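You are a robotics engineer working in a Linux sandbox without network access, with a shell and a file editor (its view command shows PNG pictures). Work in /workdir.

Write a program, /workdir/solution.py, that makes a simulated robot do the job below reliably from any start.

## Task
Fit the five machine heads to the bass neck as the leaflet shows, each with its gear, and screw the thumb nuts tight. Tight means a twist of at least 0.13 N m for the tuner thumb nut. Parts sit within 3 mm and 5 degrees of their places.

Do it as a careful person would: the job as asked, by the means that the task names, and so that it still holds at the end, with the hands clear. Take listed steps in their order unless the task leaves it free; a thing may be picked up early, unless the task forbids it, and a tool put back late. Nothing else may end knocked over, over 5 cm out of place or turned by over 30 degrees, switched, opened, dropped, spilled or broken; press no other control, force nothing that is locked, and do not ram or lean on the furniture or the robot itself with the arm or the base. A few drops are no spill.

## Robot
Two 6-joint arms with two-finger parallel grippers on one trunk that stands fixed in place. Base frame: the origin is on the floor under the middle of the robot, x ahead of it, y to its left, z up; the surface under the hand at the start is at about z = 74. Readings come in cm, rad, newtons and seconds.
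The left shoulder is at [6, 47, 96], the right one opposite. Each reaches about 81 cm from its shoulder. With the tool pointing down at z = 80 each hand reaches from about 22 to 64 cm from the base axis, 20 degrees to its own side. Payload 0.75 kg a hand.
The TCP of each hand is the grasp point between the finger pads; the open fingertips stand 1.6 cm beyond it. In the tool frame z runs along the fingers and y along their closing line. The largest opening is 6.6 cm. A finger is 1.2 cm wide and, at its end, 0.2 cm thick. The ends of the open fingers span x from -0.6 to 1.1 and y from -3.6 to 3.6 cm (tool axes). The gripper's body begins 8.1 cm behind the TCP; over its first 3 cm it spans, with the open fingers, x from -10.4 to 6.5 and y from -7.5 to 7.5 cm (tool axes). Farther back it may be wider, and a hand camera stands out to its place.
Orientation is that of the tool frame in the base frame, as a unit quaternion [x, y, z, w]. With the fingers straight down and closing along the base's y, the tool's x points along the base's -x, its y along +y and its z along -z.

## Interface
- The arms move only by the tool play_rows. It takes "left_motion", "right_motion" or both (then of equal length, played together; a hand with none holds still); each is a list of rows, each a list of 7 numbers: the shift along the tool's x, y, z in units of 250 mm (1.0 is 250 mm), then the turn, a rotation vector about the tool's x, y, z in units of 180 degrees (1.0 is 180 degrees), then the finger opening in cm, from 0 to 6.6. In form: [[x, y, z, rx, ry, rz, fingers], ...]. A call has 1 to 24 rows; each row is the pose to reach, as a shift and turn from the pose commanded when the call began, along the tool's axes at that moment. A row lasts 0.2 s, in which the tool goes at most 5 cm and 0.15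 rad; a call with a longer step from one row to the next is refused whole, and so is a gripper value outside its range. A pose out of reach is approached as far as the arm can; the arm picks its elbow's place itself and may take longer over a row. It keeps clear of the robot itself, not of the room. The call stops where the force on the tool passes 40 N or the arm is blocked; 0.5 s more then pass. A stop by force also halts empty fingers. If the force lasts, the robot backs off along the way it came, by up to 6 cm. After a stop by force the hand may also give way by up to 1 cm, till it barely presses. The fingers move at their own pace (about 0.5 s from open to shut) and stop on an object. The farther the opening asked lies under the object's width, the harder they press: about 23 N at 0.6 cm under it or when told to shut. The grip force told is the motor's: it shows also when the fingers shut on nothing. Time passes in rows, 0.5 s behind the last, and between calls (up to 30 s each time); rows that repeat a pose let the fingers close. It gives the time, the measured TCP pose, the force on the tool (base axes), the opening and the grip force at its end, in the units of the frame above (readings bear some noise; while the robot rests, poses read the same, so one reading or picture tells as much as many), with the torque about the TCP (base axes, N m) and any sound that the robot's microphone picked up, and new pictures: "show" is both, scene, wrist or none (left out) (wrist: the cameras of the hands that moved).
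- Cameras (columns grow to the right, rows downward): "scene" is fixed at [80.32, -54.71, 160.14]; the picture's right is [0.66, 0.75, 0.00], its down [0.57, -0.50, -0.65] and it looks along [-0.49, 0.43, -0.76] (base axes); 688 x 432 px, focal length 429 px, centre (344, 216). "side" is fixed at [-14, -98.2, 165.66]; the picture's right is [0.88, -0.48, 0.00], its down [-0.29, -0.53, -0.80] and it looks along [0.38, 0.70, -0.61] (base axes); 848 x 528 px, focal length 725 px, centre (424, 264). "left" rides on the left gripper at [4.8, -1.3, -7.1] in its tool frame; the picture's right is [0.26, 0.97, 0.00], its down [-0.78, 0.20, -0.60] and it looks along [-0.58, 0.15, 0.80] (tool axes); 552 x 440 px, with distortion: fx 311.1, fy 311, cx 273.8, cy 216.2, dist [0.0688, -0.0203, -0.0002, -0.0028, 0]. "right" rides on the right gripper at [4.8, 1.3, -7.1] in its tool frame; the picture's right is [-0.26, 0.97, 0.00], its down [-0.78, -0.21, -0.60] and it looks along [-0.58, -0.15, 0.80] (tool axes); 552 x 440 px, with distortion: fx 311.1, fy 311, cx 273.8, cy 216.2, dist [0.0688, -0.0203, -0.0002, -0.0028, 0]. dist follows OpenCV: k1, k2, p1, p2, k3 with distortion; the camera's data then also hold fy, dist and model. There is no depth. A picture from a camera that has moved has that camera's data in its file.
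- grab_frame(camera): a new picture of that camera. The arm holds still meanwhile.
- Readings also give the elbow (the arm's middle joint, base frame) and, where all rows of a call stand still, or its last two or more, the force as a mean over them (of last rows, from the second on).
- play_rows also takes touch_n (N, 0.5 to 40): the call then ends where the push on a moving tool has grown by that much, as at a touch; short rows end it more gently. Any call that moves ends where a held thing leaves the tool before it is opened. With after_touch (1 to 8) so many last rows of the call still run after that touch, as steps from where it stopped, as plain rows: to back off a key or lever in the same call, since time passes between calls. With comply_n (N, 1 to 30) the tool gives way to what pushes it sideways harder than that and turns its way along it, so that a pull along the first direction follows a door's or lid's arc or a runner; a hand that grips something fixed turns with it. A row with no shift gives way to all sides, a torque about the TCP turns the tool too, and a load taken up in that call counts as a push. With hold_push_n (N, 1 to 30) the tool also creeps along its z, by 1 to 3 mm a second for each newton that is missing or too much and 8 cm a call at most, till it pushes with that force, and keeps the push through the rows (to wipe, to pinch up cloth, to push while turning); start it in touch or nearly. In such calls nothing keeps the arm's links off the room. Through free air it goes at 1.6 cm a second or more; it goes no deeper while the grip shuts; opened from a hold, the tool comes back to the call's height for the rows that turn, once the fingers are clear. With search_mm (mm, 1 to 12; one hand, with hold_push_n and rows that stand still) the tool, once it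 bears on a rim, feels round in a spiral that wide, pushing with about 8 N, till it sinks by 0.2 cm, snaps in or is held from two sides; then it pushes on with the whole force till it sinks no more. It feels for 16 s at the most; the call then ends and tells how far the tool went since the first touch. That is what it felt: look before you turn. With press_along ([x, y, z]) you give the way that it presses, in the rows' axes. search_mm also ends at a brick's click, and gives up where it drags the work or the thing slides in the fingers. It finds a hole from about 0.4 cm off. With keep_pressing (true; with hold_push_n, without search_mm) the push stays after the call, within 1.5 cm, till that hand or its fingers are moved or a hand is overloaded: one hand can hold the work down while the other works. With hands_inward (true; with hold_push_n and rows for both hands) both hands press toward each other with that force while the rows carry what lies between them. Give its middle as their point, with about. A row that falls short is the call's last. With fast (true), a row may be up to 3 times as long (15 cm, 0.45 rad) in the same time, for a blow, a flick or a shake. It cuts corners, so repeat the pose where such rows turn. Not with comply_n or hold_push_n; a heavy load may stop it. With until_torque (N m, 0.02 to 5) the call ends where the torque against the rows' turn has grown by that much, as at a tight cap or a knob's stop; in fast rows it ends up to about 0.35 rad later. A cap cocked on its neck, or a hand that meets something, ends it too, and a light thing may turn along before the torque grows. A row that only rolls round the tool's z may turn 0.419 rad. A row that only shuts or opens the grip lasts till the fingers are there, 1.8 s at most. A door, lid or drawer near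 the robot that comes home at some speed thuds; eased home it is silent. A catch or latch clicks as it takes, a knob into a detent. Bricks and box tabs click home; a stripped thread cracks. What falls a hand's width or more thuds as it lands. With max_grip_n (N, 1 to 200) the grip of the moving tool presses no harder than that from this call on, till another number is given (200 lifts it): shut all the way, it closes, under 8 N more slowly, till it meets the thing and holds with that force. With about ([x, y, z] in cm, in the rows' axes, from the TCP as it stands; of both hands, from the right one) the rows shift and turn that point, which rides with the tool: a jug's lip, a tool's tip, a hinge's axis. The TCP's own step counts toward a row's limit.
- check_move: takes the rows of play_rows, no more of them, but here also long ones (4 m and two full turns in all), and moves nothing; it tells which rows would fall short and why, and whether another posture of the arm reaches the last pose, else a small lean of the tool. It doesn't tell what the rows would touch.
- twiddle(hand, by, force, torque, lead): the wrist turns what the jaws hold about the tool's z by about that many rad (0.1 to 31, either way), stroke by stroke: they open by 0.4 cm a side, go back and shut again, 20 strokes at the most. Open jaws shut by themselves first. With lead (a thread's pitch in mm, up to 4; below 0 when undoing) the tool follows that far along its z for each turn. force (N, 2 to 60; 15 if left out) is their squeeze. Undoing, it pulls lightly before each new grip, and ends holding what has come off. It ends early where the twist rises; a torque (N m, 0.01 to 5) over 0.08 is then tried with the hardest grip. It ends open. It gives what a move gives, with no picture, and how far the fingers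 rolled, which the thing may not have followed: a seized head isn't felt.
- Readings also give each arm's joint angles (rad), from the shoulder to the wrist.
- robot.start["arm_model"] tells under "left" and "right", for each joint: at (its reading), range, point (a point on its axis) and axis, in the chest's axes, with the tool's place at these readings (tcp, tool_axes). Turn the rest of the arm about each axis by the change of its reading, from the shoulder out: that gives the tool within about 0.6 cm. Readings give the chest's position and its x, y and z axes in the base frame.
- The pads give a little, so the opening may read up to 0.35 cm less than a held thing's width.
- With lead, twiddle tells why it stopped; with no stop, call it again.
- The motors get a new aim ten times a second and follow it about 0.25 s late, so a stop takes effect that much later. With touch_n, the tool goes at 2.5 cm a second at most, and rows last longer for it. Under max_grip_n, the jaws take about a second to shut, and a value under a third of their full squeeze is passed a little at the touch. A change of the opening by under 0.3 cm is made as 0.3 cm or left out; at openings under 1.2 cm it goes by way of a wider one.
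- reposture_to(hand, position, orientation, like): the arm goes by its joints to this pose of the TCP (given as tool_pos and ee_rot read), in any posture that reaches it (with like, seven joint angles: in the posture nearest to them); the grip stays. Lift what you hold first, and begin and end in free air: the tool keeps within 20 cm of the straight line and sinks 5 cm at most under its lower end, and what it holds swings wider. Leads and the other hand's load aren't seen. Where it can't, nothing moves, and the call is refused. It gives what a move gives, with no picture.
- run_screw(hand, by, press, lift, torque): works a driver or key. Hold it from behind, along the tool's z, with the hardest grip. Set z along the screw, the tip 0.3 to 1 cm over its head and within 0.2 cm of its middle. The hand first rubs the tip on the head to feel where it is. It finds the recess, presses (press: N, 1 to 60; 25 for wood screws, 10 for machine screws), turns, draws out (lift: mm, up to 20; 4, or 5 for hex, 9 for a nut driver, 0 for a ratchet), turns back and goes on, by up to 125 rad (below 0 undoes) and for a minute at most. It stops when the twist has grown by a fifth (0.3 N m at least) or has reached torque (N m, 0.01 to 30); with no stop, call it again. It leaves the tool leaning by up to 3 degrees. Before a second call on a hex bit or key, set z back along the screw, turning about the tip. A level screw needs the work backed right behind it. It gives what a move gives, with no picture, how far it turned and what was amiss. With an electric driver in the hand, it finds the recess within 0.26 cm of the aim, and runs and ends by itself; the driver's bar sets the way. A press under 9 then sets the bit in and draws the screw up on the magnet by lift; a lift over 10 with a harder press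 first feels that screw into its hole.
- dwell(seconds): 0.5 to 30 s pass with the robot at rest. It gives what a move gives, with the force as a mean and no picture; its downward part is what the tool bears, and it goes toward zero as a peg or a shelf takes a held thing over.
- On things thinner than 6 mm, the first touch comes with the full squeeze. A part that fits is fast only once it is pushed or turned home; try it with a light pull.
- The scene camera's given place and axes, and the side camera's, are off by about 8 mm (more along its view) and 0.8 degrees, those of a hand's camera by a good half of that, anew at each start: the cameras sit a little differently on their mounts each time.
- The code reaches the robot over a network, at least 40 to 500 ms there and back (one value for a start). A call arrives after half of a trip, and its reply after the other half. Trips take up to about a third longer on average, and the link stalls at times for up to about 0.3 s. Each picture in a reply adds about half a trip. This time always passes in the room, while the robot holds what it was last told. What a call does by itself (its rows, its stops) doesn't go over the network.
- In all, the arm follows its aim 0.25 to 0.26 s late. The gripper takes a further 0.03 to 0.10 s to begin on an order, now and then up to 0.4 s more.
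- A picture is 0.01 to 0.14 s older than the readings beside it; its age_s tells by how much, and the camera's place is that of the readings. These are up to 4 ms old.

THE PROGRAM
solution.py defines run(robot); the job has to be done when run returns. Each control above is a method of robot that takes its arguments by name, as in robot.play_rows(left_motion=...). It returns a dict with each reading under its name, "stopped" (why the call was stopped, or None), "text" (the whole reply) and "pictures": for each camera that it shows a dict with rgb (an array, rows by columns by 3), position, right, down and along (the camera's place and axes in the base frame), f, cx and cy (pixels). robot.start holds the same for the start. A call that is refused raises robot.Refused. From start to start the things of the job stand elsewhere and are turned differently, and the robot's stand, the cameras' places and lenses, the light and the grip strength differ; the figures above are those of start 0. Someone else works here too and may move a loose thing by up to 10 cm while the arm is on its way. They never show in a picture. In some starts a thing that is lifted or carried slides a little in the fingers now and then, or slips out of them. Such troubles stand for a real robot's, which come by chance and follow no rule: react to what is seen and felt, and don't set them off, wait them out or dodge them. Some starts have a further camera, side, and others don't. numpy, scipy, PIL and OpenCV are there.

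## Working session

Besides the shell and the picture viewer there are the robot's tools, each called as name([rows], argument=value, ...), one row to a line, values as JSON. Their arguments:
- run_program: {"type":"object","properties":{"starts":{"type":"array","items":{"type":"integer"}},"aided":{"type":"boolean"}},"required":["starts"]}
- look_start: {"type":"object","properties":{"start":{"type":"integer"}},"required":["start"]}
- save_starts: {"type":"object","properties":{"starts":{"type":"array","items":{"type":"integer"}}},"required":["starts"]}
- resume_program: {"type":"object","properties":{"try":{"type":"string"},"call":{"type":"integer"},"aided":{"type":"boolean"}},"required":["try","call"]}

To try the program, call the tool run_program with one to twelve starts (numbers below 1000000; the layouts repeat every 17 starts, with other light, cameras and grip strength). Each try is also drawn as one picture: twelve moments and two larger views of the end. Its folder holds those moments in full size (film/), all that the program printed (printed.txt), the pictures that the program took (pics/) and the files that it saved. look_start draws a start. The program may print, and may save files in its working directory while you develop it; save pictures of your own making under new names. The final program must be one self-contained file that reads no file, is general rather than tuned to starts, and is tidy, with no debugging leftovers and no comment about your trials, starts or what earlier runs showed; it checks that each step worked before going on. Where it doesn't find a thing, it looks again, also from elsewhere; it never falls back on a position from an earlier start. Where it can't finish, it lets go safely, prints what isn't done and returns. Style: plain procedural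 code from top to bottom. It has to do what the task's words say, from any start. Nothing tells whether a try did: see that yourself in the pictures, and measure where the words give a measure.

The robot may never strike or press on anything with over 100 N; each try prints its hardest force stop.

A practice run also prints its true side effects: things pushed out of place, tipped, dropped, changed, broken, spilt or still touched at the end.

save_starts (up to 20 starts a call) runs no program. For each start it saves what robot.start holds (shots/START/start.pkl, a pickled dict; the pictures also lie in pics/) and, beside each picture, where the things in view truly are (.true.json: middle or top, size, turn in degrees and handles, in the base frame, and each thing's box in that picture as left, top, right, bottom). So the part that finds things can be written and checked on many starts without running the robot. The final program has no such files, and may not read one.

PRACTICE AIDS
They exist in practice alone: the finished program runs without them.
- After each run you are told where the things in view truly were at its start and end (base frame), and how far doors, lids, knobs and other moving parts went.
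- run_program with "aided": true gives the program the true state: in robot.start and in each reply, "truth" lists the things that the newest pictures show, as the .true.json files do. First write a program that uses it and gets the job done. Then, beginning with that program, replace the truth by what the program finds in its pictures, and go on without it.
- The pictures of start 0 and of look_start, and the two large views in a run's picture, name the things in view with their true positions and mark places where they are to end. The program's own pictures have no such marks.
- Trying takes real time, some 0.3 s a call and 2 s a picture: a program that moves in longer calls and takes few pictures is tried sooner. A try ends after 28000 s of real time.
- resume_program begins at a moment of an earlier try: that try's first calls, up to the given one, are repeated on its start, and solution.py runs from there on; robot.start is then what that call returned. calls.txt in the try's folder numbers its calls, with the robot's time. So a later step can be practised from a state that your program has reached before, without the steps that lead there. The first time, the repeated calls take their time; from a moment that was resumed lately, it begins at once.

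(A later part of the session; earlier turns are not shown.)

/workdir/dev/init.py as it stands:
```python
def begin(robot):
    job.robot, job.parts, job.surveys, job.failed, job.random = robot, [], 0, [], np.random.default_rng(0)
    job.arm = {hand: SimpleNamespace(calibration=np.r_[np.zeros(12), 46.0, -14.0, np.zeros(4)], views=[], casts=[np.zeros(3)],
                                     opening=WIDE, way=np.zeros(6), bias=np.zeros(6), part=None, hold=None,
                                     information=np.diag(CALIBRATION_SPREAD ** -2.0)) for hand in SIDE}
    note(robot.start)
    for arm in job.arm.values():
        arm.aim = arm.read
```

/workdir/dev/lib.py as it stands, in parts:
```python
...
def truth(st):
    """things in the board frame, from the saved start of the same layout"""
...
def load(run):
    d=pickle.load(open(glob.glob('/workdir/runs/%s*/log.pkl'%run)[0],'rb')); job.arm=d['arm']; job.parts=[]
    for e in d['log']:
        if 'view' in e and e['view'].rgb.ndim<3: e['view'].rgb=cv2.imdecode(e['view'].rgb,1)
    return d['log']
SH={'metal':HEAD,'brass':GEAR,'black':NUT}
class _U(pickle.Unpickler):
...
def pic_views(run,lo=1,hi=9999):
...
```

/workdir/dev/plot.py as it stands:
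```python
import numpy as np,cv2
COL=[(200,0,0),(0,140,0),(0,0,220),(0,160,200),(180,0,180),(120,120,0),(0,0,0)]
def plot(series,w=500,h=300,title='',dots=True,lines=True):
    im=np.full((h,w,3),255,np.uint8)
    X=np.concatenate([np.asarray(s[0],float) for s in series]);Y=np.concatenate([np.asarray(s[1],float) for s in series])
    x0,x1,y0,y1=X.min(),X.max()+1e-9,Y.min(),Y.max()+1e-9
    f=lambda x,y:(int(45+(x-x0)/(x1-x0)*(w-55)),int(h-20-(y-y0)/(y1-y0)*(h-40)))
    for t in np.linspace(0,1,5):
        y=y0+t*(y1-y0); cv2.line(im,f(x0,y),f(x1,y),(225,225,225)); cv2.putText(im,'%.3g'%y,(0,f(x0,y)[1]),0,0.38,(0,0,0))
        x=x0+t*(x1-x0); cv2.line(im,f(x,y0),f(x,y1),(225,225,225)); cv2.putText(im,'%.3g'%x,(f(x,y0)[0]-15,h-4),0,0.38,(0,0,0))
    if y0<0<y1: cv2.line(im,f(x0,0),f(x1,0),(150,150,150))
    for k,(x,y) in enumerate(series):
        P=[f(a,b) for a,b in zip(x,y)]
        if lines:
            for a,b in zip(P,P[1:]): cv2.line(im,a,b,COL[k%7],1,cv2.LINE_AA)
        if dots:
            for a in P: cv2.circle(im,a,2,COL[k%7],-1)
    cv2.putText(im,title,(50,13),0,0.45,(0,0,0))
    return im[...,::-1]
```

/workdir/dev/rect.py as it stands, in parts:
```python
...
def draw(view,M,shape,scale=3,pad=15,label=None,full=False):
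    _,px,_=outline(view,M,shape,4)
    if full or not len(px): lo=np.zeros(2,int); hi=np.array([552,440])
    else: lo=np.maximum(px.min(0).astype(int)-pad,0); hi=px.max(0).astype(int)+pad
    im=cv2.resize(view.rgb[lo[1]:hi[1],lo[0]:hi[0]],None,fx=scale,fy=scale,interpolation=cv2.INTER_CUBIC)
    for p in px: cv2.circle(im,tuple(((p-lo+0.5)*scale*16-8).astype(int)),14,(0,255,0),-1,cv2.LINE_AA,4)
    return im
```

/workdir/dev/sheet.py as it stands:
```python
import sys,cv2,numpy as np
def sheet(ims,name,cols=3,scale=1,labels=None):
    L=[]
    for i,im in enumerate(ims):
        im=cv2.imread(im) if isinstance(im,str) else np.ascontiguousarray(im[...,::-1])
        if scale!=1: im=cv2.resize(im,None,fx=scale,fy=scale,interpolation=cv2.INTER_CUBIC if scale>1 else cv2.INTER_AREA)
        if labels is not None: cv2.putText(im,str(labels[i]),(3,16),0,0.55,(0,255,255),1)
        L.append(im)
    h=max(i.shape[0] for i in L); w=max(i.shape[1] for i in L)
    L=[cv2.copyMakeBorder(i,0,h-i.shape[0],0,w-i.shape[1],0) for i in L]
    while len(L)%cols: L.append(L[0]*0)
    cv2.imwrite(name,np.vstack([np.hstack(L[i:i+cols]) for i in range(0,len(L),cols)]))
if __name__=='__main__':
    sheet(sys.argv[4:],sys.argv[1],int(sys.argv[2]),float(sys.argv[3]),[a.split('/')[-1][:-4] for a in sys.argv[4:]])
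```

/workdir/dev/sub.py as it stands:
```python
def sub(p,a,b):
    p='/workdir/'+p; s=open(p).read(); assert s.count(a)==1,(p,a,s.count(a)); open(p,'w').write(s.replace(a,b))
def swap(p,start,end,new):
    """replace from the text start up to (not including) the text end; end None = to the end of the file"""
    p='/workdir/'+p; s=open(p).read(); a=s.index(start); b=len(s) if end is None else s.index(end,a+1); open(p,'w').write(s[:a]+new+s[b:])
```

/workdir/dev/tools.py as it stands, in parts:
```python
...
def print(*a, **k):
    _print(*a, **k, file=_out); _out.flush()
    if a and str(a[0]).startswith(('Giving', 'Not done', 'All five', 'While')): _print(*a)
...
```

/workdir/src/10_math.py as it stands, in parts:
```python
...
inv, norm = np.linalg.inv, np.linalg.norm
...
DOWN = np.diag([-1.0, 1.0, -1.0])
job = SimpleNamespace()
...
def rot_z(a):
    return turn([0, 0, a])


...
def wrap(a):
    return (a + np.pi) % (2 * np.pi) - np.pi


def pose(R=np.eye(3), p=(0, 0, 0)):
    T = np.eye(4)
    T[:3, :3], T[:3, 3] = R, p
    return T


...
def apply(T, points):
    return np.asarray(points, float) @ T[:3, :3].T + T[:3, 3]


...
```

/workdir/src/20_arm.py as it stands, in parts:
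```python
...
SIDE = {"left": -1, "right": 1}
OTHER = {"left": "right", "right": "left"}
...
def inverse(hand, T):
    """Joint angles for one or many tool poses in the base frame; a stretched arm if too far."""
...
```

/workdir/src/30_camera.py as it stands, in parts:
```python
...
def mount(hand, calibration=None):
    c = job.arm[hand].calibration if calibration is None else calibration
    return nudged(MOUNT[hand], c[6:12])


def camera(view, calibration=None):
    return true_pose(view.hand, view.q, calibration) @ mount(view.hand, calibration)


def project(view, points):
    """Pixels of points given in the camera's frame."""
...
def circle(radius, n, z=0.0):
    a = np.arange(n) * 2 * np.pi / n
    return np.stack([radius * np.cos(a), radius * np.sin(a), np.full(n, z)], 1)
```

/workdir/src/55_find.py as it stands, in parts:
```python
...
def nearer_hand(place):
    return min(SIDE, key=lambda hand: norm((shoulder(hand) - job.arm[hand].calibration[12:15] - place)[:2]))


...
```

View /workdir/v/a.png

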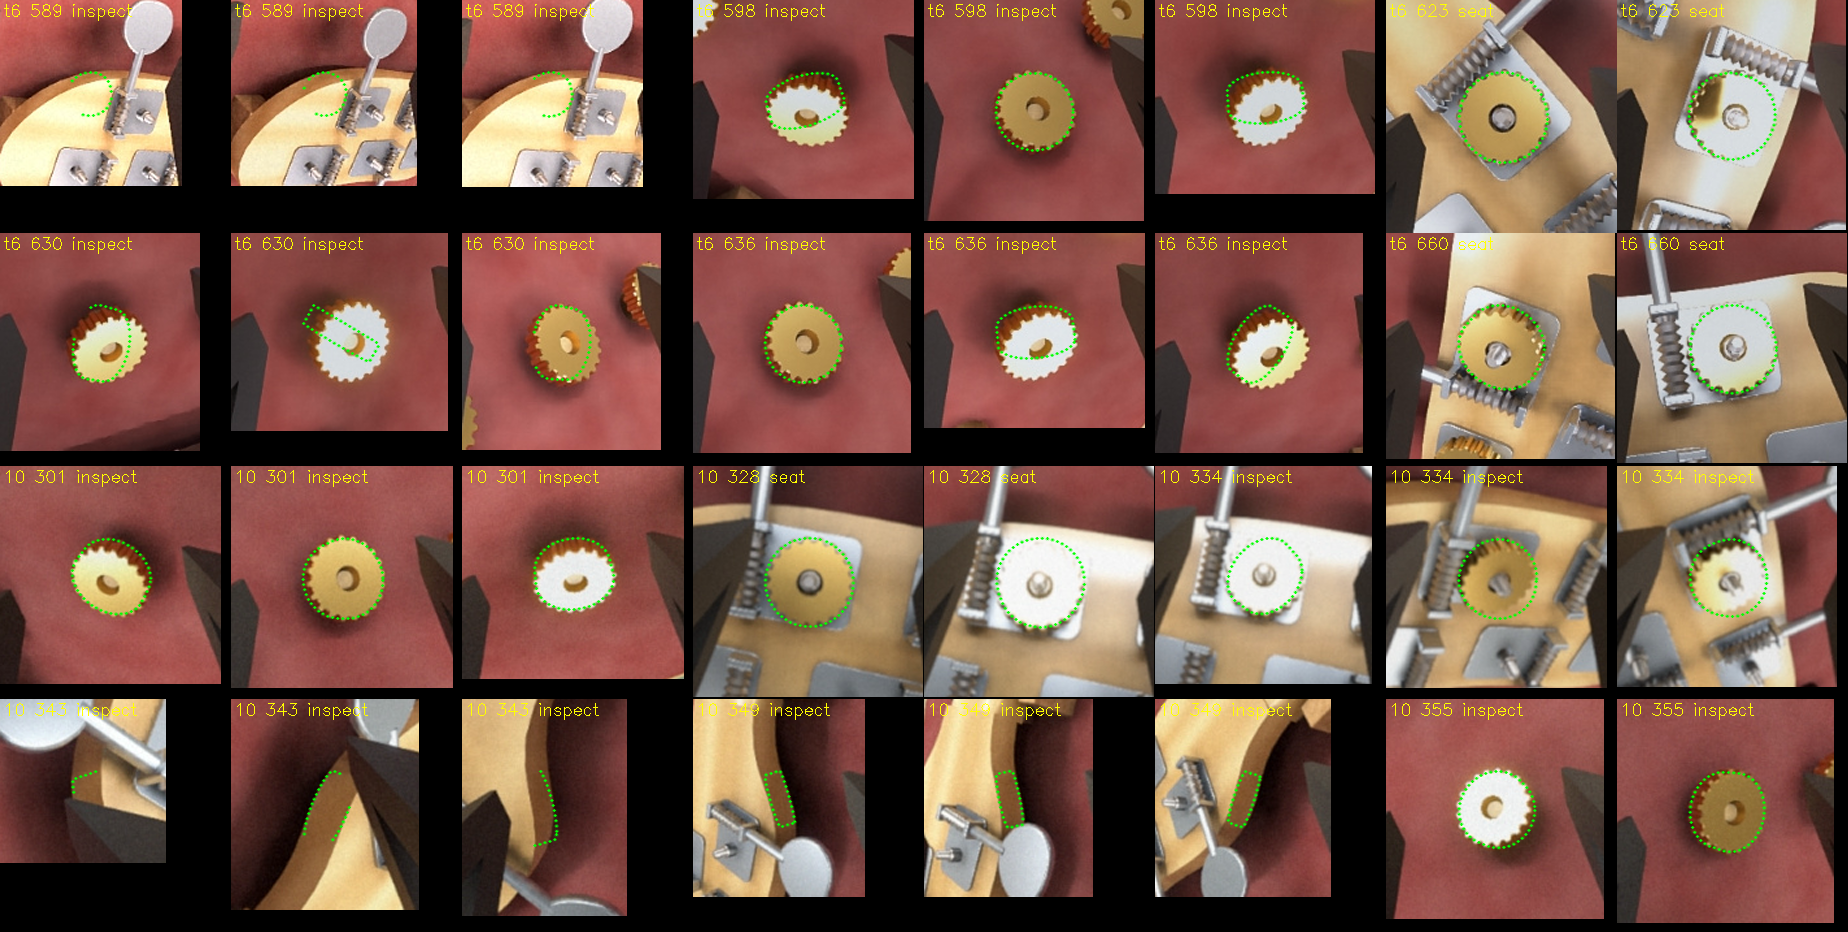

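```bash
cd /workdir; awk '/checkpoint nut1/{f=1} f{print}' runs/042_start2/out.txt | cut -c1-150 | head -48;  echo ...; awk '/checkpoint nut1/{f=1} f{print}' runs/042_start2/out.txt | cut -c1-150 | grep -B8 -A3 -m1 "doesn't go in"; rm -f v/a.png; python3 - <<'E'
exec(open('/workdir/dev/lib.py').read())
ims=[];lab=[]
L=load('042_start2')
for e in L:
    if 'view' in e and 785<=e['n']<=1030 and e['tag'] in ('hold','stud','seat'):
        v=e['view']; sh=SH[e.get('shape','metal')]
        M=inv(e['C'])@e['H'] if 'H' in e else inv(mount(v.hand))@e['held']
        ims.append(draw(v,M,sh,0.7,0,full=True)); lab.append('%d %s'%(e['n'],e['tag']))
ims+= [cv2.resize(v.rgb,None,fx=.7,fy=.7) for v in pic_views('042_start2',905,935)[:4]]; lab+=['after']*4
print(len(ims))
sheet(ims[:15],'v/a.png',5,labels=lab)
E
```

```text
checkpoint nut1 call 780 clock 1775.4
PLAN 787 t1791 thumb nut 2 right rim 10.0 [11.9 -5.8 75.3] tilt 0.0 [ 2.   9.5 80.6] 0.43 q 0.89
   last look q 0.84 [ 0.03 -0.01 -0.  ] 0.1
   last look q 0.83 [-0.01  0.02 -0.  ] 0.1
796 t1814 r at part at [11.3  -5.67 77.18] F [-8.2 -3.3  3.1] M [-0.12  0.08  0.01] w 2.93 g 0 miss [0.06 0.13 0.06] [ 0.  -0.2  0.1] 
797 t1815 r shut at [11.33 -5.69 77.18] F [-3.5 -0.4  3. ] M [-0.14  0.09 -0.1 ] w 1.60 g 33 miss [0.09 0.11 0.06] [ 0.  -0.2  0.1] 
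   hold n 34 share 0.98 like 0.86 w 1.60 [ 0.17 -0.03 -0.14] [ -0.1 -14.7  -0. ]
   hold n 34 share 0.95 like 0.85 w 1.60 [ 0.16 -0.03 -0.15] [ -0.2 -13.8  -0. ]
803 t1824 r lower 1.40 got [ 0.12 -0.08  1.42] at [ 1.55  9.51 83.86] F [1.1 1.7 3.3] M [-0.07  0.14  0.05] w 1.60 g 33 
   hold n 33 share 1.00 like 0.84 w 1.60 [ 0.18 -0.04 -0.16] [ -0.2 -14.2  -0. ]
   stud q 0.52 [-0.07  0.09  0.01]
805 t1826 r lower 0.54 got [0.13 0.   0.47] at [ 1.43  9.34 82.93] F [13.9 13.9 -2. ] M [-0.15  0.    0.11] w 1.60 g 33 
806 t1828 r lower 0.44 got [ 0.01 -0.1   0.46] at [ 1.32  9.24 82.92] F [ 4.4  5.5 -2.9] M [ 0.05 -0.08 -0.07] w 1.60 g 33 
807 t1829 r lower 0.34 got [ 0.01 -0.03  0.29] at [ 1.32  9.3  82.75] F [-1.5 -1.6  2. ] M [-0.1   0.   -0.07] w 1.60 g 33 
808 t1830 r lower -0.26 got [0.07 0.28 0.09] at [ 1.38  9.6  82.54] F [-8.3 -6.6  6.1] M [ 0.07 -0.16 -0.07] w 1.60 g 32 
809 t1831 r lower -0.41 got [0.09 0.29 0.08] at [ 1.4   9.61 82.53] F [3.6 4.8 9.3] M [-0.15  0.17  0.02] w 1.60 g 33 
810 t1833 r lower 0.68 got [-0.03  0.21  0.21] at [ 1.29  9.52 82.67] F [ 8.7 10.6 -7.7] M [ 0.24 -0.23 -0.07] w 1.60 g 33 
811 t1834 r lower 0.48 got [-0.08 -0.11  0.15] at [ 1.3   9.56 82.6 ] F [-10.4 -10.7   0.1] M [ 0.18 -0.07  0.05] w 1.60 g 33 
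812 t1835 r lower 0.38 got [-0.08 -0.11  0.16] at [ 1.3   9.56 82.61] F [-10.4 -10.8  -1.5] M [ 0.22 -0.1   0.05] w 1.60 g 33 
813 t1836 r lower 0.28 got [-0.07 -0.11  0.15] at [ 1.31  9.57 82.61] F [-11.  -11.9   0.1] M [ 0.06 -0.11  0.15] w 1.60 g 33 
814 t1838 r lower -0.32 got [ 0.01 -0.03  0.11] at [ 1.39  9.64 82.56] F [ -9.2 -10.    5. ] M [-0.18  0.18  0.09] w 1.60 g 33 
815 t1839 r lower -0.39 got [ 0.03 -0.    0.11] at [ 1.41  9.67 82.56] F [-7.3 -8.   5.5] M [-0.23  0.19  0.07] w 1.60 g 33 
816 t1840 r lower 0.68 got [-0.08 -0.08  0.39] at [ 1.33  9.61 82.85] F [ 3.4  1.7 -7. ] M [ 0.2  -0.14  0.08] w 1.60 g 33 
817 t1841 r lower 0.48 got [0.1  0.02 0.55] at [ 1.41  9.7  83.01] F [13.6 12.9 -3.5] M [-0.09  0.17  0.08] w 1.60 g 33 
818 t1842 r lower 0.38 got [0.09 0.01 0.41] at [ 1.4   9.7  82.87] F [14.7 13.1 -4.3] M [-0.07  0.12  0.06] w 1.60 g 33 
819 t1843 r lower 0.28 got [0.02 0.   0.33] at [ 1.33  9.68 82.79] F [13.9 11.8 -5. ] M [-0.02 -0.02  0.04] w 1.60 g 33 
820 t1845 r lower -0.32 got [ 0.04 -0.    0.09] at [ 1.35  9.67 82.54] F [-12.  -10.8   5.5] M [-0.08  0.02 -0.04] w 1.60 g 34 
821 t1846 r lower -0.41 got [ 0.05 -0.    0.09] at [ 1.36  9.67 82.54] F [-3.7 -3.1  6.7] M [-0.25  0.1  -0.06] w 1.60 g 33 
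822 t1848 r lower 0.68 got [-0.03 -0.12  0.34] at [ 1.35  9.55 82.8 ] F [ 2.7  2.5 -8.6] M [ 0.15 -0.18 -0.08] w 1.60 g 33 
823 t1849 r lower 0.48 got [ 0.06 -0.09  0.54] at [ 1.32  9.58 83.  ] F [15.4 13.  -4. ] M [-0.03  0.06  0.1 ] w 1.60 g 33 
824 t1850 r lower 0.38 got [ 0.05 -0.03  0.47] at [ 1.29  9.65 82.92] F [ 0.2 -2.  -0.1] M [0.15 0.   0.02] w 1.60 g 33 
825 t1851 r lower 0.28 got [ 0.05 -0.08  0.37] at [ 1.29  9.6  82.83] F [-7.  -8.9  1.3] M [-0.06  0.01  0.08] w 1.60 g 33 
826 t1852 r lower -0.32 got [ 0.1  -0.    0.09] at [ 1.34  9.67 82.55] F [ -9.2 -10.1   4.7] M [-0.02 -0.18 -0.07] w 1.60 g 34 
827 t1854 r lower -0.41 got [ 0.11 -0.    0.09] at [ 1.35  9.67 82.55] F [-7.6 -9.5  6. ] M [-0.04 -0.12 -0.08] w 1.60 g 34 
828 t1855 r lower 0.68 got [-0.01 -0.06  0.64] at [ 1.35  9.62 83.1 ] F [-2.  -2.2 -5.4] M [ 0.07 -0.14 -0.07] w 1.60 g 33 
829 t1856 r lower 0.48 got [ 0.01 -0.12  0.47] at [ 1.33  9.68 82.92] F [-5.2 -8.3  0.9] M [ 0.    0.05 -0.16] w 1.60 g 32 
830 t1857 r lower 0.38 got [ 0.02 -0.09  0.28] at [ 1.34  9.7  82.73] F [1.3 0.2 1.5] M [-0.08  0.11  0.  ] w 1.60 g 33 
831 t1858 r lower 0.28 got [ 0.06 -0.1   0.31] at [ 1.37  9.7  82.77] F [ 9.6  8.3 -3.7] M [-0.09  0.12  0.06] w 1.60 g 33 
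832 t1860 r lower -0.32 got [ 0.11 -0.08  0.1 ] at [ 1.42  9.72 82.56] F [-10.6 -13.4   6. ] M [ 0.07 -0.04  0.14] w 1.60 g 34 
833 t1861 r lower -0.40 got [ 0.12 -0.08  0.1 ] at [ 1.43  9.72 82.56] F [ -8.  -10.8   6.8] M [ 0.02  0.05 -0.16] w 1.60 g 33 
834 t1862 r lower 0.68 got [-0.09 -0.05  0.25] at [ 1.35  9.67 82.71] F [ 2.7  1.8 -7.3] M [ 0.11 -0.13 -0.1 ] w 1.60 g 33 
835 t1864 r lower 0.48 got [ 0.07 -0.01  0.36] at [ 1.32  9.58 82.81] F [ 4.   3.3 -5.5] M [ 0.08 -0.25  0.04] w 1.60 g 33 
836 t1865 r lower 0.38 got [ 0.06 -0.01  0.37] at [ 1.31  9.58 82.82] F [ -8.7 -11.5  -1.4] M [ 0.12 -0.22 -0.08] w 1.60 g 33 
837 t1866 r lower -0.32 got [0.08 0.1  0.1 ] at [ 1.33  9.68 82.55] F [-1.  -2.5  4.1] M [-0.21  0.13 -0.02] w 1.60 g 33 
838 t1868 r lower -0.40 got [0.08 0.11 0.09] at [ 1.33  9.69 82.54] F [-7.6 -8.7  6. ] M [-0.16  0.11 -0.03] w 1.60 g 33 
839 t1869 r lower 0.68 got [-0.02 -0.04  0.67] at [ 1.31  9.66 83.13] F [-0.2 -0.5 -6.5] M [ 0.08 -0.21  0.01] w 1.60 g 33 
840 t1870 r lower 0.48 got [0.01 0.16 0.59] at [ 1.35  9.69 83.04] F [13.  12.8 -3.6] M [-0.14  0.03 -0.02] w 1.60 g 33 
841 t1871 r lower 0.38 got [0.01 0.16 0.59] at [ 1.35  9.69 83.04] F [ 7.2  6.2 -4.3] M [ 0.07  0.02 -0.12] w 1.60 g 33 
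...
922 t1972 r lower -0.42 got [ 0.17 -0.15  0.07] at [ 1.44  9.74 82.53] F [ 0.2 -3.   9.2] M [-0.39  0.21 -0.16] w 1.60 g 33 
923 t1973 r lower 0.68 got [-0.11 -0.03  0.31] at [ 1.34  9.71 82.77] F [ 1.9  1.5 -6.1] M [ 0.04 -0.16 -0.09] w 1.60 g 33 
924 t1974 r lower 0.48 got [ 0.11 -0.13  0.38] at [ 1.33  9.73 82.84] F [13.4 10.9 -4.9] M [ 0.   -0.01 -0.03] w 1.60 g 33 
925 t1976 r lower 0.38 got [ 0.11 -0.13  0.4 ] at [ 1.33  9.73 82.86] F [10.1  7.6 -4.9] M [ 0.04 -0.02 -0.02] w 1.60 g 33 
926 t1977 r lower 0.28 got [ 0.1  -0.14  0.38] at [ 1.31  9.72 82.83] F [14.6 11.2 -3.6] M [-0.26  0.09 -0.04] w 1.60 g 33 
927 t1978 r lower -0.32 got [ 0.13 -0.14  0.07] at [ 1.34  9.72 82.52] F [ 1.8 -0.9  7.5] M [-0.34  0.23  0.03] w 1.60 g 33 
928 t1979 r lower -0.43 got [ 0.13 -0.14  0.07] at [ 1.34  9.72 82.52] F [-0.3 -2.4  6.5] M [-0.32  0.18 -0.05] w 1.60 g 33 
929 t1981 r lower 0.68 got [-0.02 -0.02  0.41] at [ 1.33  9.69 82.87] F [ 4.   2.7 -6.7] M [ 0.06 -0.19 -0.06] w 1.60 g 33 
Trying again: the thumb nut doesn't go in
933 t1994 r lower 0.00 got [2.47 0.44 3.24] at [-10.56  10.33  80.65] F [-0.8 -9.7 33.7] M [-0.22  0.16  0.17] w 1.60 g 33 
Trying again: no thumb nut lies where one was seen
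Trying again: no thumb nut lies where one was seen
10
```

View /workdir/v/a.png

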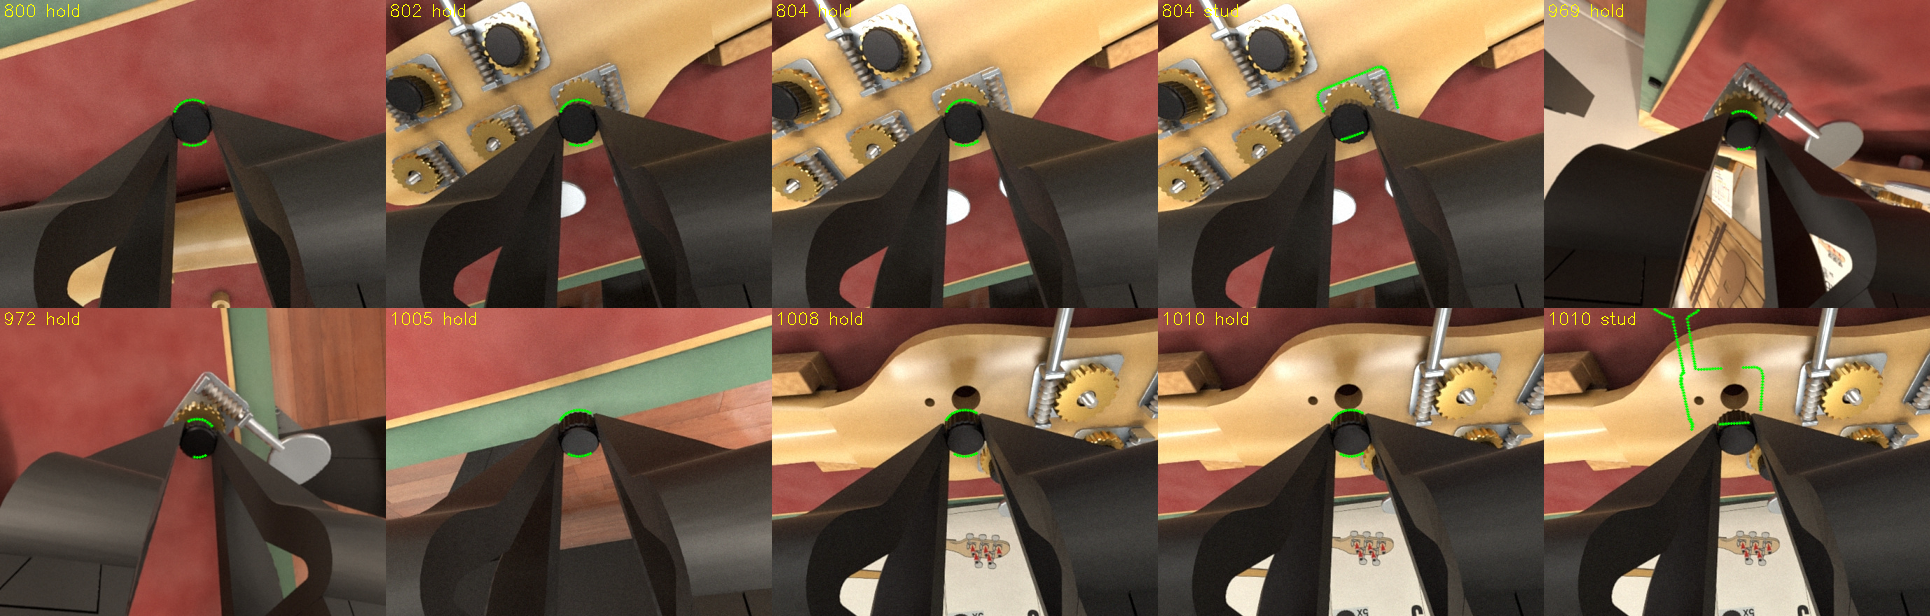

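```bash
cd /workdir; sed -n 1,16p runs/042_start0/out.txt | cut -c1-100; tail -32 runs/042_start0/out.txt | cut -c1-140 | grep -v lower | tail -16; echo; sed -n 1,19p runs/042_start8/out.txt | grep -E "nut|CLEAR"; awk '/checkpoint nut3/{f=1} f{print}' runs/042_start8/out.txt | grep -E "^(PLAN|SEAT|TIGHTEN|IN|CLEAR|Trying|And then|checkpoint|Giving|While)" | cut -c1-150 | head -24; python3 - <<'E'
exec(open('/workdir/dev/lib.py').read())
for st in range(17):
    t,B=truth(st)
    print(st,B,'heads',[(tuple(p.round(0)[:2].astype(int).tolist()),round(p[2],1).item(),round(a)) for p,a,_ in t['metal']])
E
```

```text
machine head [-7.9 51.3 76.5] 0.76
machine head [-7.3 18.8 76.9] 0.7
machine head [-6.6 32.9 77. ] 0.65
machine head [ 5.7 44.3 76.9] 0.57
gear [-6.2 -9.1 76.6] 0.93
gear [ -6.2 -25.9  76.6] 0.92
gear [-6.2 -3.5 76.5] 0.91
gear [ -6.2 -20.3  76.6] 0.9
gear [ -6.2 -14.7  76.6] 0.87
thumb nut [10.7 -4.3 75.7] 0.89
thumb nut [-6.7  8.1 75.9] 0.81
thumb nut [-13.8   8.8  75.8] 0.79
thumb nut [ -0.  -17.6  75.7] 0.67
thumb nut [  0.2 -30.3  76.3] 0.59
checkpoint over call 70 clock 118.5
CLEAR? [-6.7  8.1 75.9] 0.21192551454511527 0.3540673220641577
Trying again: no machine head lies where one was seen
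Trying again: no machine head lies where one was seen
Skipped a view: the left hand's camera can't get a view
Skipped a view: the right hand's camera can't get a view
Skipped a view: the left hand's camera can't get a view
Skipped a view: the right hand's camera can't get a view
Skipped a view: the left hand's camera can't get a view
Trying again: no machine head lies where one was seen
Skipped a view: the left hand's camera can't get a view
Giving up: a machine head can't be fitted
Not done at hole 1: no gear, thumb nut
Not done at hole 2: no gear, thumb nut
Not done at hole 3: no gear, thumb nut
Not done at hole 4: no gear, thumb nut
Not done at hole 5: no machine head, gear, thumb nut
END 613 1337.4 cpu 296.275510388

thumb nut [-15.1  11.   75.7] 0.83
thumb nut [-9.6  4.3 75.8] 0.81
thumb nut [10.7 -0.4 75.9] 0.8
thumb nut [ -5.2 -31.2  75.9] 0.78
thumb nut [-19.6  -3.1  76.4] 0.72
CLEAR? [-9.6  4.3 75.8] 0.21758306976023248 0.21758306976023248
checkpoint nut3 call 1219 clock 2694.5
Trying again: no thumb nut lies where one was seen
Trying again: no thumb nut lies where one was seen
PLAN 1266 t2839 thumb nut 4 right rim 0.0 [-2.9 10.4 75.3] tilt 0.0 [-10.5  10.   75.3] 2.32 q 0.77
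Trying again: the right hand was stopped: stopped in row 8 (right hand): the force on the tool passed its limit at 42 N (the readings are from after t
PLAN 1281 t2876 thumb nut 4 right rim 0.0 [-3.  10.4 75.3] tilt 0.0 [-13.5  16.   75.3] 2.32 q 0.87
Trying again: the right hand was stopped: stopped in row 8 (right hand): the force on the tool passed its limit at 48 N (the readings are from after t
PLAN 1295 t2905 thumb nut 4 right rim 0.0 [-3.  10.4 75.3] tilt 0.0 [-10.5  16.   75.3] 3.02 q 0.90
Trying again: the right hand was stopped: stopped in row 7 (right hand): the force on the tool passed its limit at 40 N (the readings are from after t
Trying again: no hand can get hold of the thumb nut
Trying again: the left hand's camera can't get a view
Trying again: the left hand's camera can't get a view
Trying again: no thumb nut lies where one was seen
Trying again: no thumb nut lies where one was seen
Trying again: the right hand's camera can't get a view
Trying again: the right hand's camera can't get a view
Trying again: the right hand's camera can't get a view
Trying again: no thumb nut lies where one was seen
Giving up: a thumb nut can't be fitted
0 (43.1, -17.5) heads [((0, 57), 75.2, 58), ((7, 44), 76.5, 58), ((-8, 20), 76.5, 58), ((-9, 51), 75.6, 26), ((-6, 34), 76.5, 58)]
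1 (43.1, -12.5) heads [((6, 52), 75.8, 57), ((0, 42), 76.3, 30), ((-9, 26), 76.5, 58), ((-3, 51), 77.6, 3), ((-14, 37), 76.5, 58)]
2 (48.1, -17.5) heads [((7, 60), 75.2, 58), ((-10, 32), 76.5, 58), ((6, 34), 76.5, 58), ((-10, 55), 75.8, 78), ((-12, 24), 76.5, 58)]
3 (48.1, -22.5) heads [((12, 56), 75.1, 45), ((9, 41), 77.9, 0), ((9, 34), 77.9, 0), ((-9, 58), 75.2, 58), ((-12, 12), 76.5, 58)]
4 (48.1, -7.5) heads [((8, 55), 75.0, 29), ((9, 41), 77.6, 3), ((-14, 20), 76.5, 59), ((-15, 49), 75.8, 57), ((-14, 38), 76.5, 60)]
5 (38.1, -12.5) heads [((13, 56), 75.1, 40), ((-1, 36), 76.5, 58), ((10, 36), 77.8, 9), ((-5, 60), 75.2, 58), ((-16, 19), 75.8, 57)]
6 (48.1, -17.5) heads [((12, 53), 77.5, 64), ((3, 40), 76.5, 58), ((-15, 28), 76.5, 61), ((-8, 57), 75.1, 41), ((-10, 42), 76.5, 58)]
7 (53.1, -12.5) heads [((3, 53), 75.7, 35), ((9, 41), 77.9, 0), ((12, 31), 77.8, 8), ((-7, 50), 77.6, 3), ((-18, 38), 75.8, 78)]
8 (48.1, -17.5) heads [((8, 51), 75.5, 19), ((9, 41), 77.9, 0), ((-15, 21), 75.7, 35), ((-8, 53), 75.8, 57), ((-9, 37), 76.3, 30)]
9 (48.1, -12.5) heads [((14, 57), 75.2, 58), ((9, 41), 77.9, 0), ((9, 34), 77.9, 0), ((-4, 58), 75.2, 58), ((-7, 34), 76.5, 58)]
10 (48.1, -7.5) heads [((10, 57), 75.2, 58), ((-13, 39), 76.5, 58), ((8, 31), 77.6, 3), ((-2, 57), 75.2, 58), ((-16, 18), 75.8, 57)]
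11 (48.1, -17.5) heads [((10, 56), 75.0, 39), ((8, 38), 76.5, 58), ((-12, 20), 76.5, 58), ((1, 55), 75.8, 60), ((-13, 33), 76.5, 58)]
12 (58.1, -17.5) heads [((11, 60), 75.2, 58), ((-10, 27), 76.5, 58), ((-18, 33), 75.8, 78), ((-5, 55), 75.2, 58), ((-15, 43), 75.7, 35)]
13 (43.1, -2.5) heads [((15, 52), 75.5, 55), ((2, 45), 76.3, 37), ((9, 31), 77.6, 3), ((1, 57), 75.2, 58), ((-9, 30), 76.5, 58)]
14 (48.1, -12.5) heads [((-17, 47), 75.8, 57), ((14, 39), 77.6, 3), ((-11, 26), 76.5, 58), ((-4, 52), 77.2, 18), ((-1, 38), 77.6, 3)]
15 (48.1, -17.5) heads [((8, 57), 75.2, 58), ((2, 43), 76.5, 58), ((4, 30), 76.5, 58), ((-3, 58), 75.2, 58), ((-13, 32), 76.5, 58)]
16 (43.1, -7.5) heads [((8, 55), 75.8, 78), ((6, 41), 77.6, 4), ((16, 28), 75.8, 57), ((-12, 54), 75.8, 78), ((-19, 37), 75.8, 78)]
```

```bash
cd /workdir; python3 - <<'E'
exec(open('/workdir/dev/lib.py').read())
for s in (0,1,2,3,5,6,8,9,10,14,15):
    d=pickle.load(open('/workdir/runs/042_start%d/log.pkl'%s,'rb')); job.arm=d['arm']
    for h in SIDE:
        F=[e for e in d['log'] if e['tag']=='follow' and e['hand']==h and not e['stopped'] and abs(e['force'][2])<9]
        out=[]
        for j in range(6):
            rows=[]
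            for e in F:
                P=np.vstack([e['q0'],e['path']])[:,j]; dq=np.diff(P)
                mv=e['q'][j]-e['q0'][j]
                if abs(mv)>0.006 and (np.sign(dq[-3:])==np.sign(mv)).all(): rows.append((np.sign(mv),wrap(e['aims'][-1][j]-e['q'][j]),abs(dq[-1])))
            r=np.array(rows)
            if len(r)<6 or (r[:,0]>0).sum()<3 or (r[:,0]<0).sum()<3: out.append('   --   '); continue
            p,m=r[r[:,0]>0,1],r[r[:,0]<0,1]
            mad=lambda x:1.48*np.median(abs(x-np.median(x)))
            out.append('%5.1f %5.1f ±%3.1f'%(500*(np.median(p)-np.median(m)),500*(np.median(p)+np.median(m)),500*(mad(p)+mad(m))))
        print('%2d %s %4d'%(s,h[0],len(F)),' |'.join(out))
E
```

```text
 0 l  172   2.5   0.5 ±5.1 |  6.7  -1.7 ±7.1 |  6.7  -3.7 ±7.4 |  3.4 -11.3 ±10.2 |  3.0  -0.7 ±7.5 |  4.3   7.5 ±11.2
 0 r  169   2.9   0.6 ±4.9 |  6.2  -6.1 ±7.7 |  4.2   0.1 ±12.2 |  2.7  -9.7 ±13.3 |  7.8  10.3 ±14.4 |  7.8  12.1 ±12.0
 1 l   59   2.2  -0.2 ±3.8 |  9.5  -8.6 ±8.7 |  3.2   1.4 ±9.3 |  0.9 -10.5 ±7.4 |  3.4  -1.0 ±6.7 |  3.8   6.2 ±5.2
 1 r   52   4.7   0.1 ±3.3 | 10.3  -8.9 ±5.2 |  2.5   4.2 ±8.2 |  3.2   5.7 ±7.4 |  1.6  -3.7 ±5.0 |  4.8  -2.2 ±8.7
 2 l  154   3.3   3.0 ±4.1 |  9.3 -10.7 ±8.4 |  7.5  -6.0 ±12.6 |  2.3  -3.5 ±6.3 |  3.2  -0.6 ±7.0 |  6.0   2.8 ±6.3
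 2 r  699   5.3  -0.3 ±2.0 | 14.0 -13.2 ±6.4 |  4.9   7.7 ±7.2 |  2.9  -1.4 ±6.5 |  0.8  -7.9 ±7.2 |  7.4   0.8 ±6.6
 3 l   48   3.1   0.6 ±3.1 | 12.5  -7.2 ±9.9 |  5.4   1.3 ±6.5 |  0.1  -9.8 ±7.1 |  2.7  -2.1 ±6.0 |  3.9   5.3 ±4.8
 3 r  175   3.1   0.1 ±1.9 | 14.3 -15.6 ±10.0 |  6.2   9.3 ±9.5 |  0.7   2.6 ±4.8 |  0.5  -7.5 ±6.4 |  3.0  -1.7 ±5.4
 5 l  434   4.1   0.7 ±2.1 | 13.2  -7.9 ±6.1 |  4.4   2.2 ±8.9 |  1.3  -4.0 ±8.0 |  1.7  -1.9 ±6.6 |  7.2   1.3 ±3.9
 5 r  463   4.1  -0.4 ±2.0 | 13.7 -12.0 ±7.6 |  3.8  10.5 ±7.9 |  1.2   0.0 ±4.5 |  0.2  -7.3 ±7.1 |  6.4   1.1 ±4.5
 6 l  229   4.6   0.1 ±2.8 | 12.9  -5.4 ±5.8 |  7.7   0.1 ±5.3 |  3.5  -3.2 ±9.5 |  1.7  -4.0 ±4.8 |  5.0   0.0 ±7.9
 6 r  211   4.9  -0.0 ±3.2 | 12.9 -17.3 ±9.9 |  5.0  12.8 ±10.3 |  3.9  -0.4 ±8.0 |  1.5  -7.4 ±7.2 |  6.8  -1.0 ±7.0
 8 l  363   6.0  -5.4 ±4.0 | 13.1  -9.4 ±8.8 |  6.9   1.8 ±9.1 |  3.8 -11.7 ±7.9 |  2.5  -3.2 ±9.5 |  8.4   2.7 ±7.9
 8 r  634   4.7   0.1 ±1.9 | 14.6   1.4 ±7.2 |  8.1  -6.8 ±8.1 |  0.0   0.5 ±5.9 |  2.9   3.2 ±8.1 |  4.7   1.4 ±5.1
 9 l  578   4.8  -1.0 ±1.8 | 13.6  -9.9 ±4.7 |  5.3   3.9 ±6.0 |  1.4  -3.9 ±4.0 |  1.2  -5.1 ±5.5 |  5.9   0.6 ±4.0
 9 r  549   5.2   0.8 ±1.7 | 14.5 -14.7 ±6.3 |  5.9   9.1 ±7.5 |  2.5  -2.5 ±5.3 |  0.6  -6.5 ±6.8 |  7.3   4.7 ±7.6
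10 l  681   4.0  -0.0 ±2.4 | 13.9 -15.5 ±6.1 |  4.6   8.0 ±9.9 |  0.5  -3.9 ±5.5 |  0.9  -5.3 ±7.4 |  4.5  -1.1 ±5.9
10 r  104   4.6   0.3 ±2.5 | 13.8 -10.6 ±6.5 |  3.6   6.4 ±8.4 |  1.9  -3.0 ±9.4 |  2.0  -6.3 ±5.1 |  3.8   2.8 ±6.7
14 l  534   4.5  -0.3 ±1.8 | 14.4  -8.9 ±4.6 |  6.6   3.6 ±6.3 |  1.1  -7.6 ±4.6 |  2.4  -5.3 ±5.9 |  6.9   1.1 ±4.5
14 r  507   5.5  -1.2 ±1.6 | 14.5 -15.1 ±7.4 |  5.8  12.1 ±8.5 |  3.9   1.0 ±6.0 |  2.3 -10.6 ±7.9 |  9.1  -1.7 ±8.0
15 l  243   5.4  -1.6 ±2.0 | 13.8  -9.3 ±6.5 |  7.7   1.0 ±8.7 |  3.3  -5.7 ±5.3 |  2.8  -5.4 ±6.1 |  7.1   1.6 ±4.9
15 r  741   5.2  -0.5 ±1.9 | 13.1 -20.2 ±9.4 |  1.2  19.9 ±13.4 |  3.1  -2.0 ±6.0 | -1.7 -14.1 ±9.7 |  8.1   0.5 ±7.6
```

```bash
cd /workdir; cat >> dev/lib.py <<'E'
def survey_views(run,count=12,upto=None):
    """the last pictures before the first checkpoint, with that checkpoint loaded"""
    d=_U(open('/workdir/runs/%s/cp_over.pkl'%run,'rb')).load(); vars(job).update(d['job'])
    V=pic_views(run,1,upto or d['n'])[-count:]
    for v in V:
        v.gains=np.exp(-np.median(job.arm[v.hand].casts[-15:],0)).astype(np.float32)
        s=SIDE[OTHER[v.hand]]; v.other=(inverse(OTHER[v.hand],pose(rot_z(s*0.3)@DOWN,[27,-s*42,100])),6.6)
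    return V
def marked(v,t,sc=0.7):
    im=v.rgb.copy()
    for k,col in (('metal',(0,255,255)),('brass',(255,0,255)),('black',(0,255,0))):
        for p,_,_ in t[k]:
            l=apply(inv(camera(v)),p)
            if l[2]>3: cv2.circle(im,tuple(project(v,l).astype(int).tolist()),22,col,1)
    return cv2.resize(im,None,fx=sc,fy=sc,interpolation=cv2.INTER_AREA)
E
rm -f v/a.png; python3 - <<'E'
exec(open('/workdir/dev/lib.py').read())
ims=[]
for st,keepi in ((0,[0,1,2,3,4,8,9,10,11]),(8,[0,6,7])):
    V=survey_views('042_start%d'%st); t,B=truth(st)
    print(st,[p.round(1).tolist() for p,_,_ in t['black']],[(v.n,v.hand) for v in V])
    ims+=[marked(V[i],t,0.8) for i in keepi]
sheet(ims,'v/a.png',4)
E
```

```text
0 [[-6.7, 8.1, 75.8], [10.7, -4.3, 75.8], [-13.8, 8.8, 75.8], [-0.1, -17.6, 75.8], [0.0, -30.6, 75.8]] [(40, 'right'), (43, 'right'), (46, 'right'), (49, 'right'), (51, 'right'), (54, 'right'), (56, 'right'), (59, 'right'), (61, 'right'), (63, 'right'), (66, 'right'), (68, 'right')]
8 [[-3.0, 10.4, 75.8], [-9.6, 4.3, 75.8], [10.8, -0.3, 75.8], [-15.1, 10.9, 75.8], [-5.2, -31.2, 75.8]] [(41, 'right'), (43, 'right'), (47, 'right'), (50, 'right'), (54, 'right'), (56, 'right'), (59, 'right'), (61, 'right'), (64, 'right'), (66, 'right'), (69, 'right'), (71, 'right')]
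```

View /workdir/v/a.png

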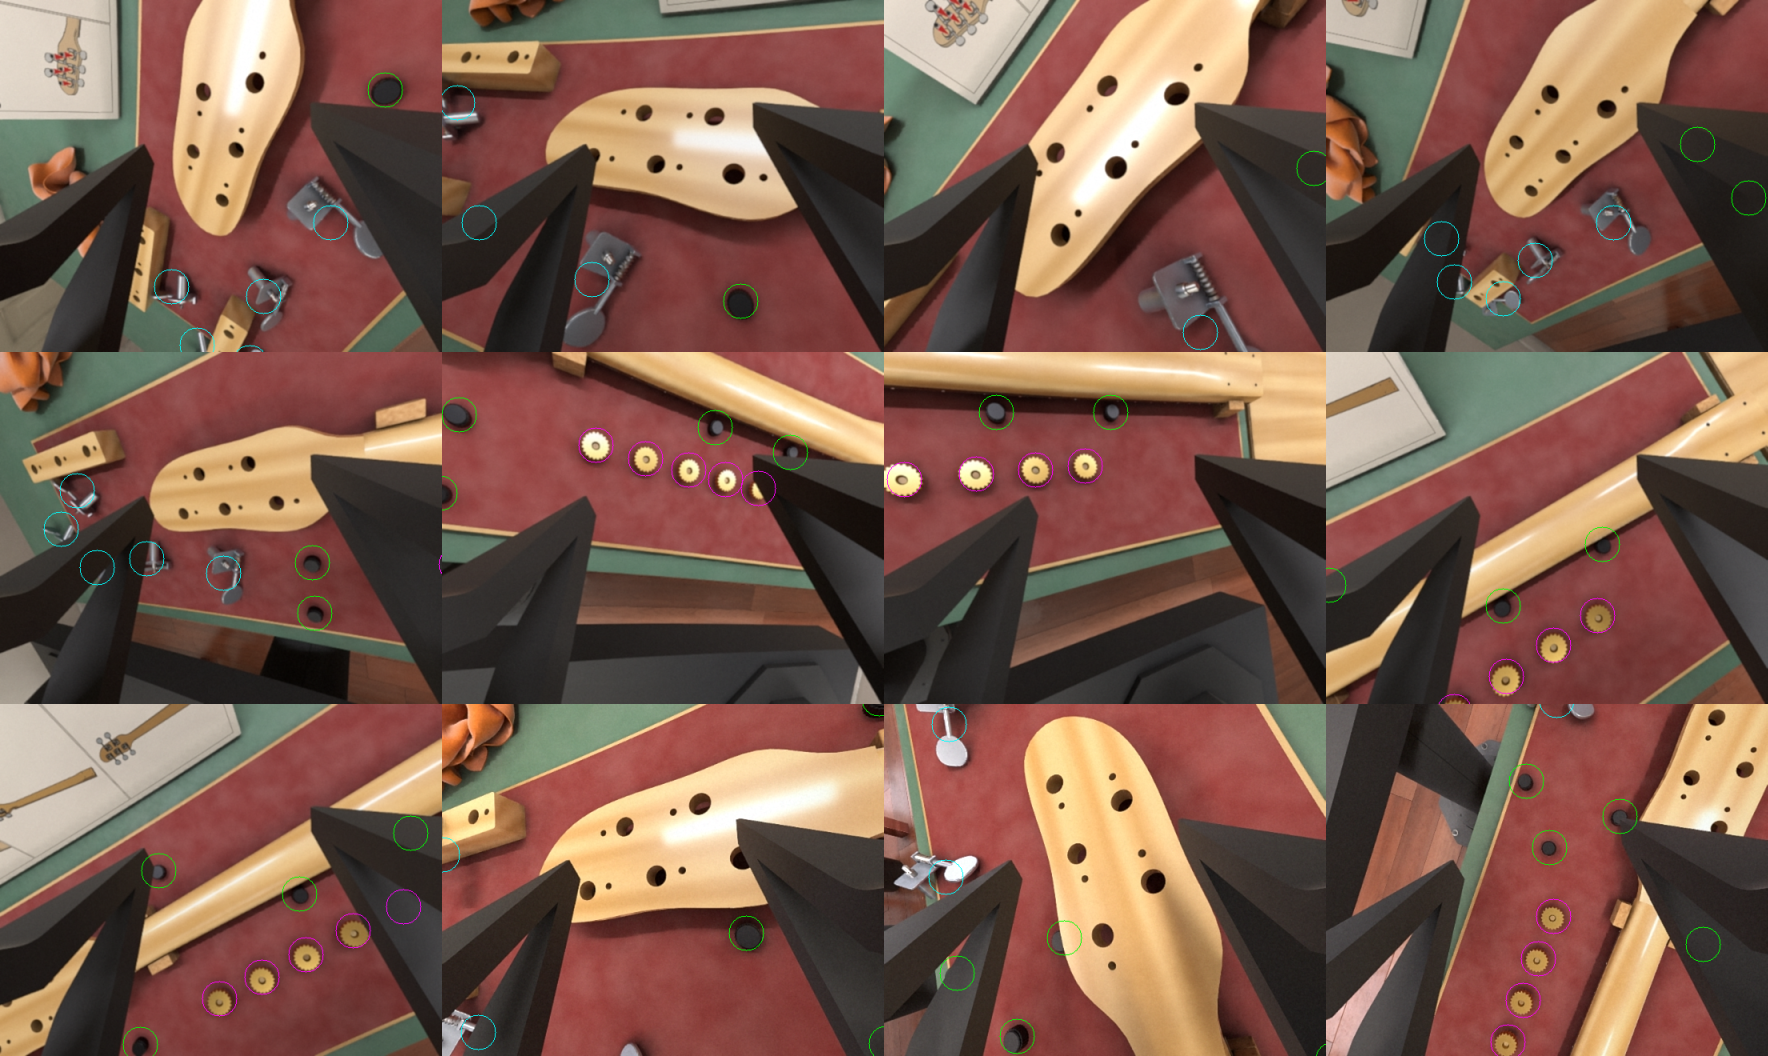

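```bash
cd /workdir; ls runs/042_start0/pics | grep png | head -50 | tr '\n' ' '; ls runs/042_start0/pics | grep -c png; head -3 runs/042_start0/calls.txt; wc -l runs/042_start0/calls.txt; tail -1 runs/042_start0/out.txt; grep -n "^checkpoint" runs/042_start0/out.txt
```

```text
000_left.png 000_right.png 000_scene.png 000_side.png 003_left.png 006_left.png 009_left.png 011_left.png 014_left.png 016_left.png 019_left.png 021_left.png 024_left.png 026_left.png 029_left.png 033_right.png 035_right.png 038_right.png 040_right.png 043_right.png 046_right.png 049_right.png 051_right.png 054_right.png 056_right.png 059_right.png 061_right.png 063_right.png 066_right.png 068_right.png 071_right.png 077_left.png 079_left.png 081_left.png 084_left.png 086_left.png 089_left.png 092_left.png 094_left.png 097_left.png 102_right.png 104_right.png 111_right.png 114_right.png 117_right.png 130_right.png 132_right.png 137_left.png 140_left.png 142_left.png 247
1 2.3 s play_rows
2 4.3 s play_rows
3 5.1 s play_rows
613 runs/042_start0/calls.txt
END 613 1337.4 cpu 296.275510388
15:checkpoint over call 70 clock 118.5
```

```bash
cd /workdir; python3 - <<'E'
exec(open('/workdir/dev/sub.py').read())
sub('dev/lib.py',"    V=pic_views(run,1,upto or d['n'])[-count:]\n","""    V=pic_views(run,1,140); k=[i for i in range(1,len(V)) if V[i].hand=='left' and V[i-1].hand=='right'][0]
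    nr=sum(nearer_hand(np.array([x,y,76.3]))=='right' for x,y in [(-10, 4), (-10, -12), (-10, -28), (10, -28), (10, -12), (10, 4),(10, 21), (-10, 20)])
    V=V[k-nr:k-nr+12]
""")
E
rm -f v/a.png; python3 - <<'E'
exec(open('/workdir/dev/lib.py').read())
ims=[]
for st,keepi in ((0,[6,7,8,9,10,11]),(8,[0,1,5,6,7,8])):
    V=survey_views('042_start%d'%st); t,B=truth(st)
    print(st,[(v.n,v.hand) for v in V])
    ims+=[marked(V[i],t,0.8) for i in keepi]
sheet(ims,'v/a.png',4)
E
```

```text
0 [(59, 'right'), (61, 'right'), (63, 'right'), (66, 'right'), (68, 'right'), (71, 'right'), (77, 'left'), (79, 'left'), (81, 'left'), (84, 'left'), (86, 'left'), (89, 'left')]
8 [(61, 'right'), (64, 'right'), (66, 'right'), (69, 'right'), (71, 'right'), (74, 'right'), (78, 'left'), (80, 'left'), (82, 'left'), (85, 'left'), (87, 'left'), (90, 'left')]
```

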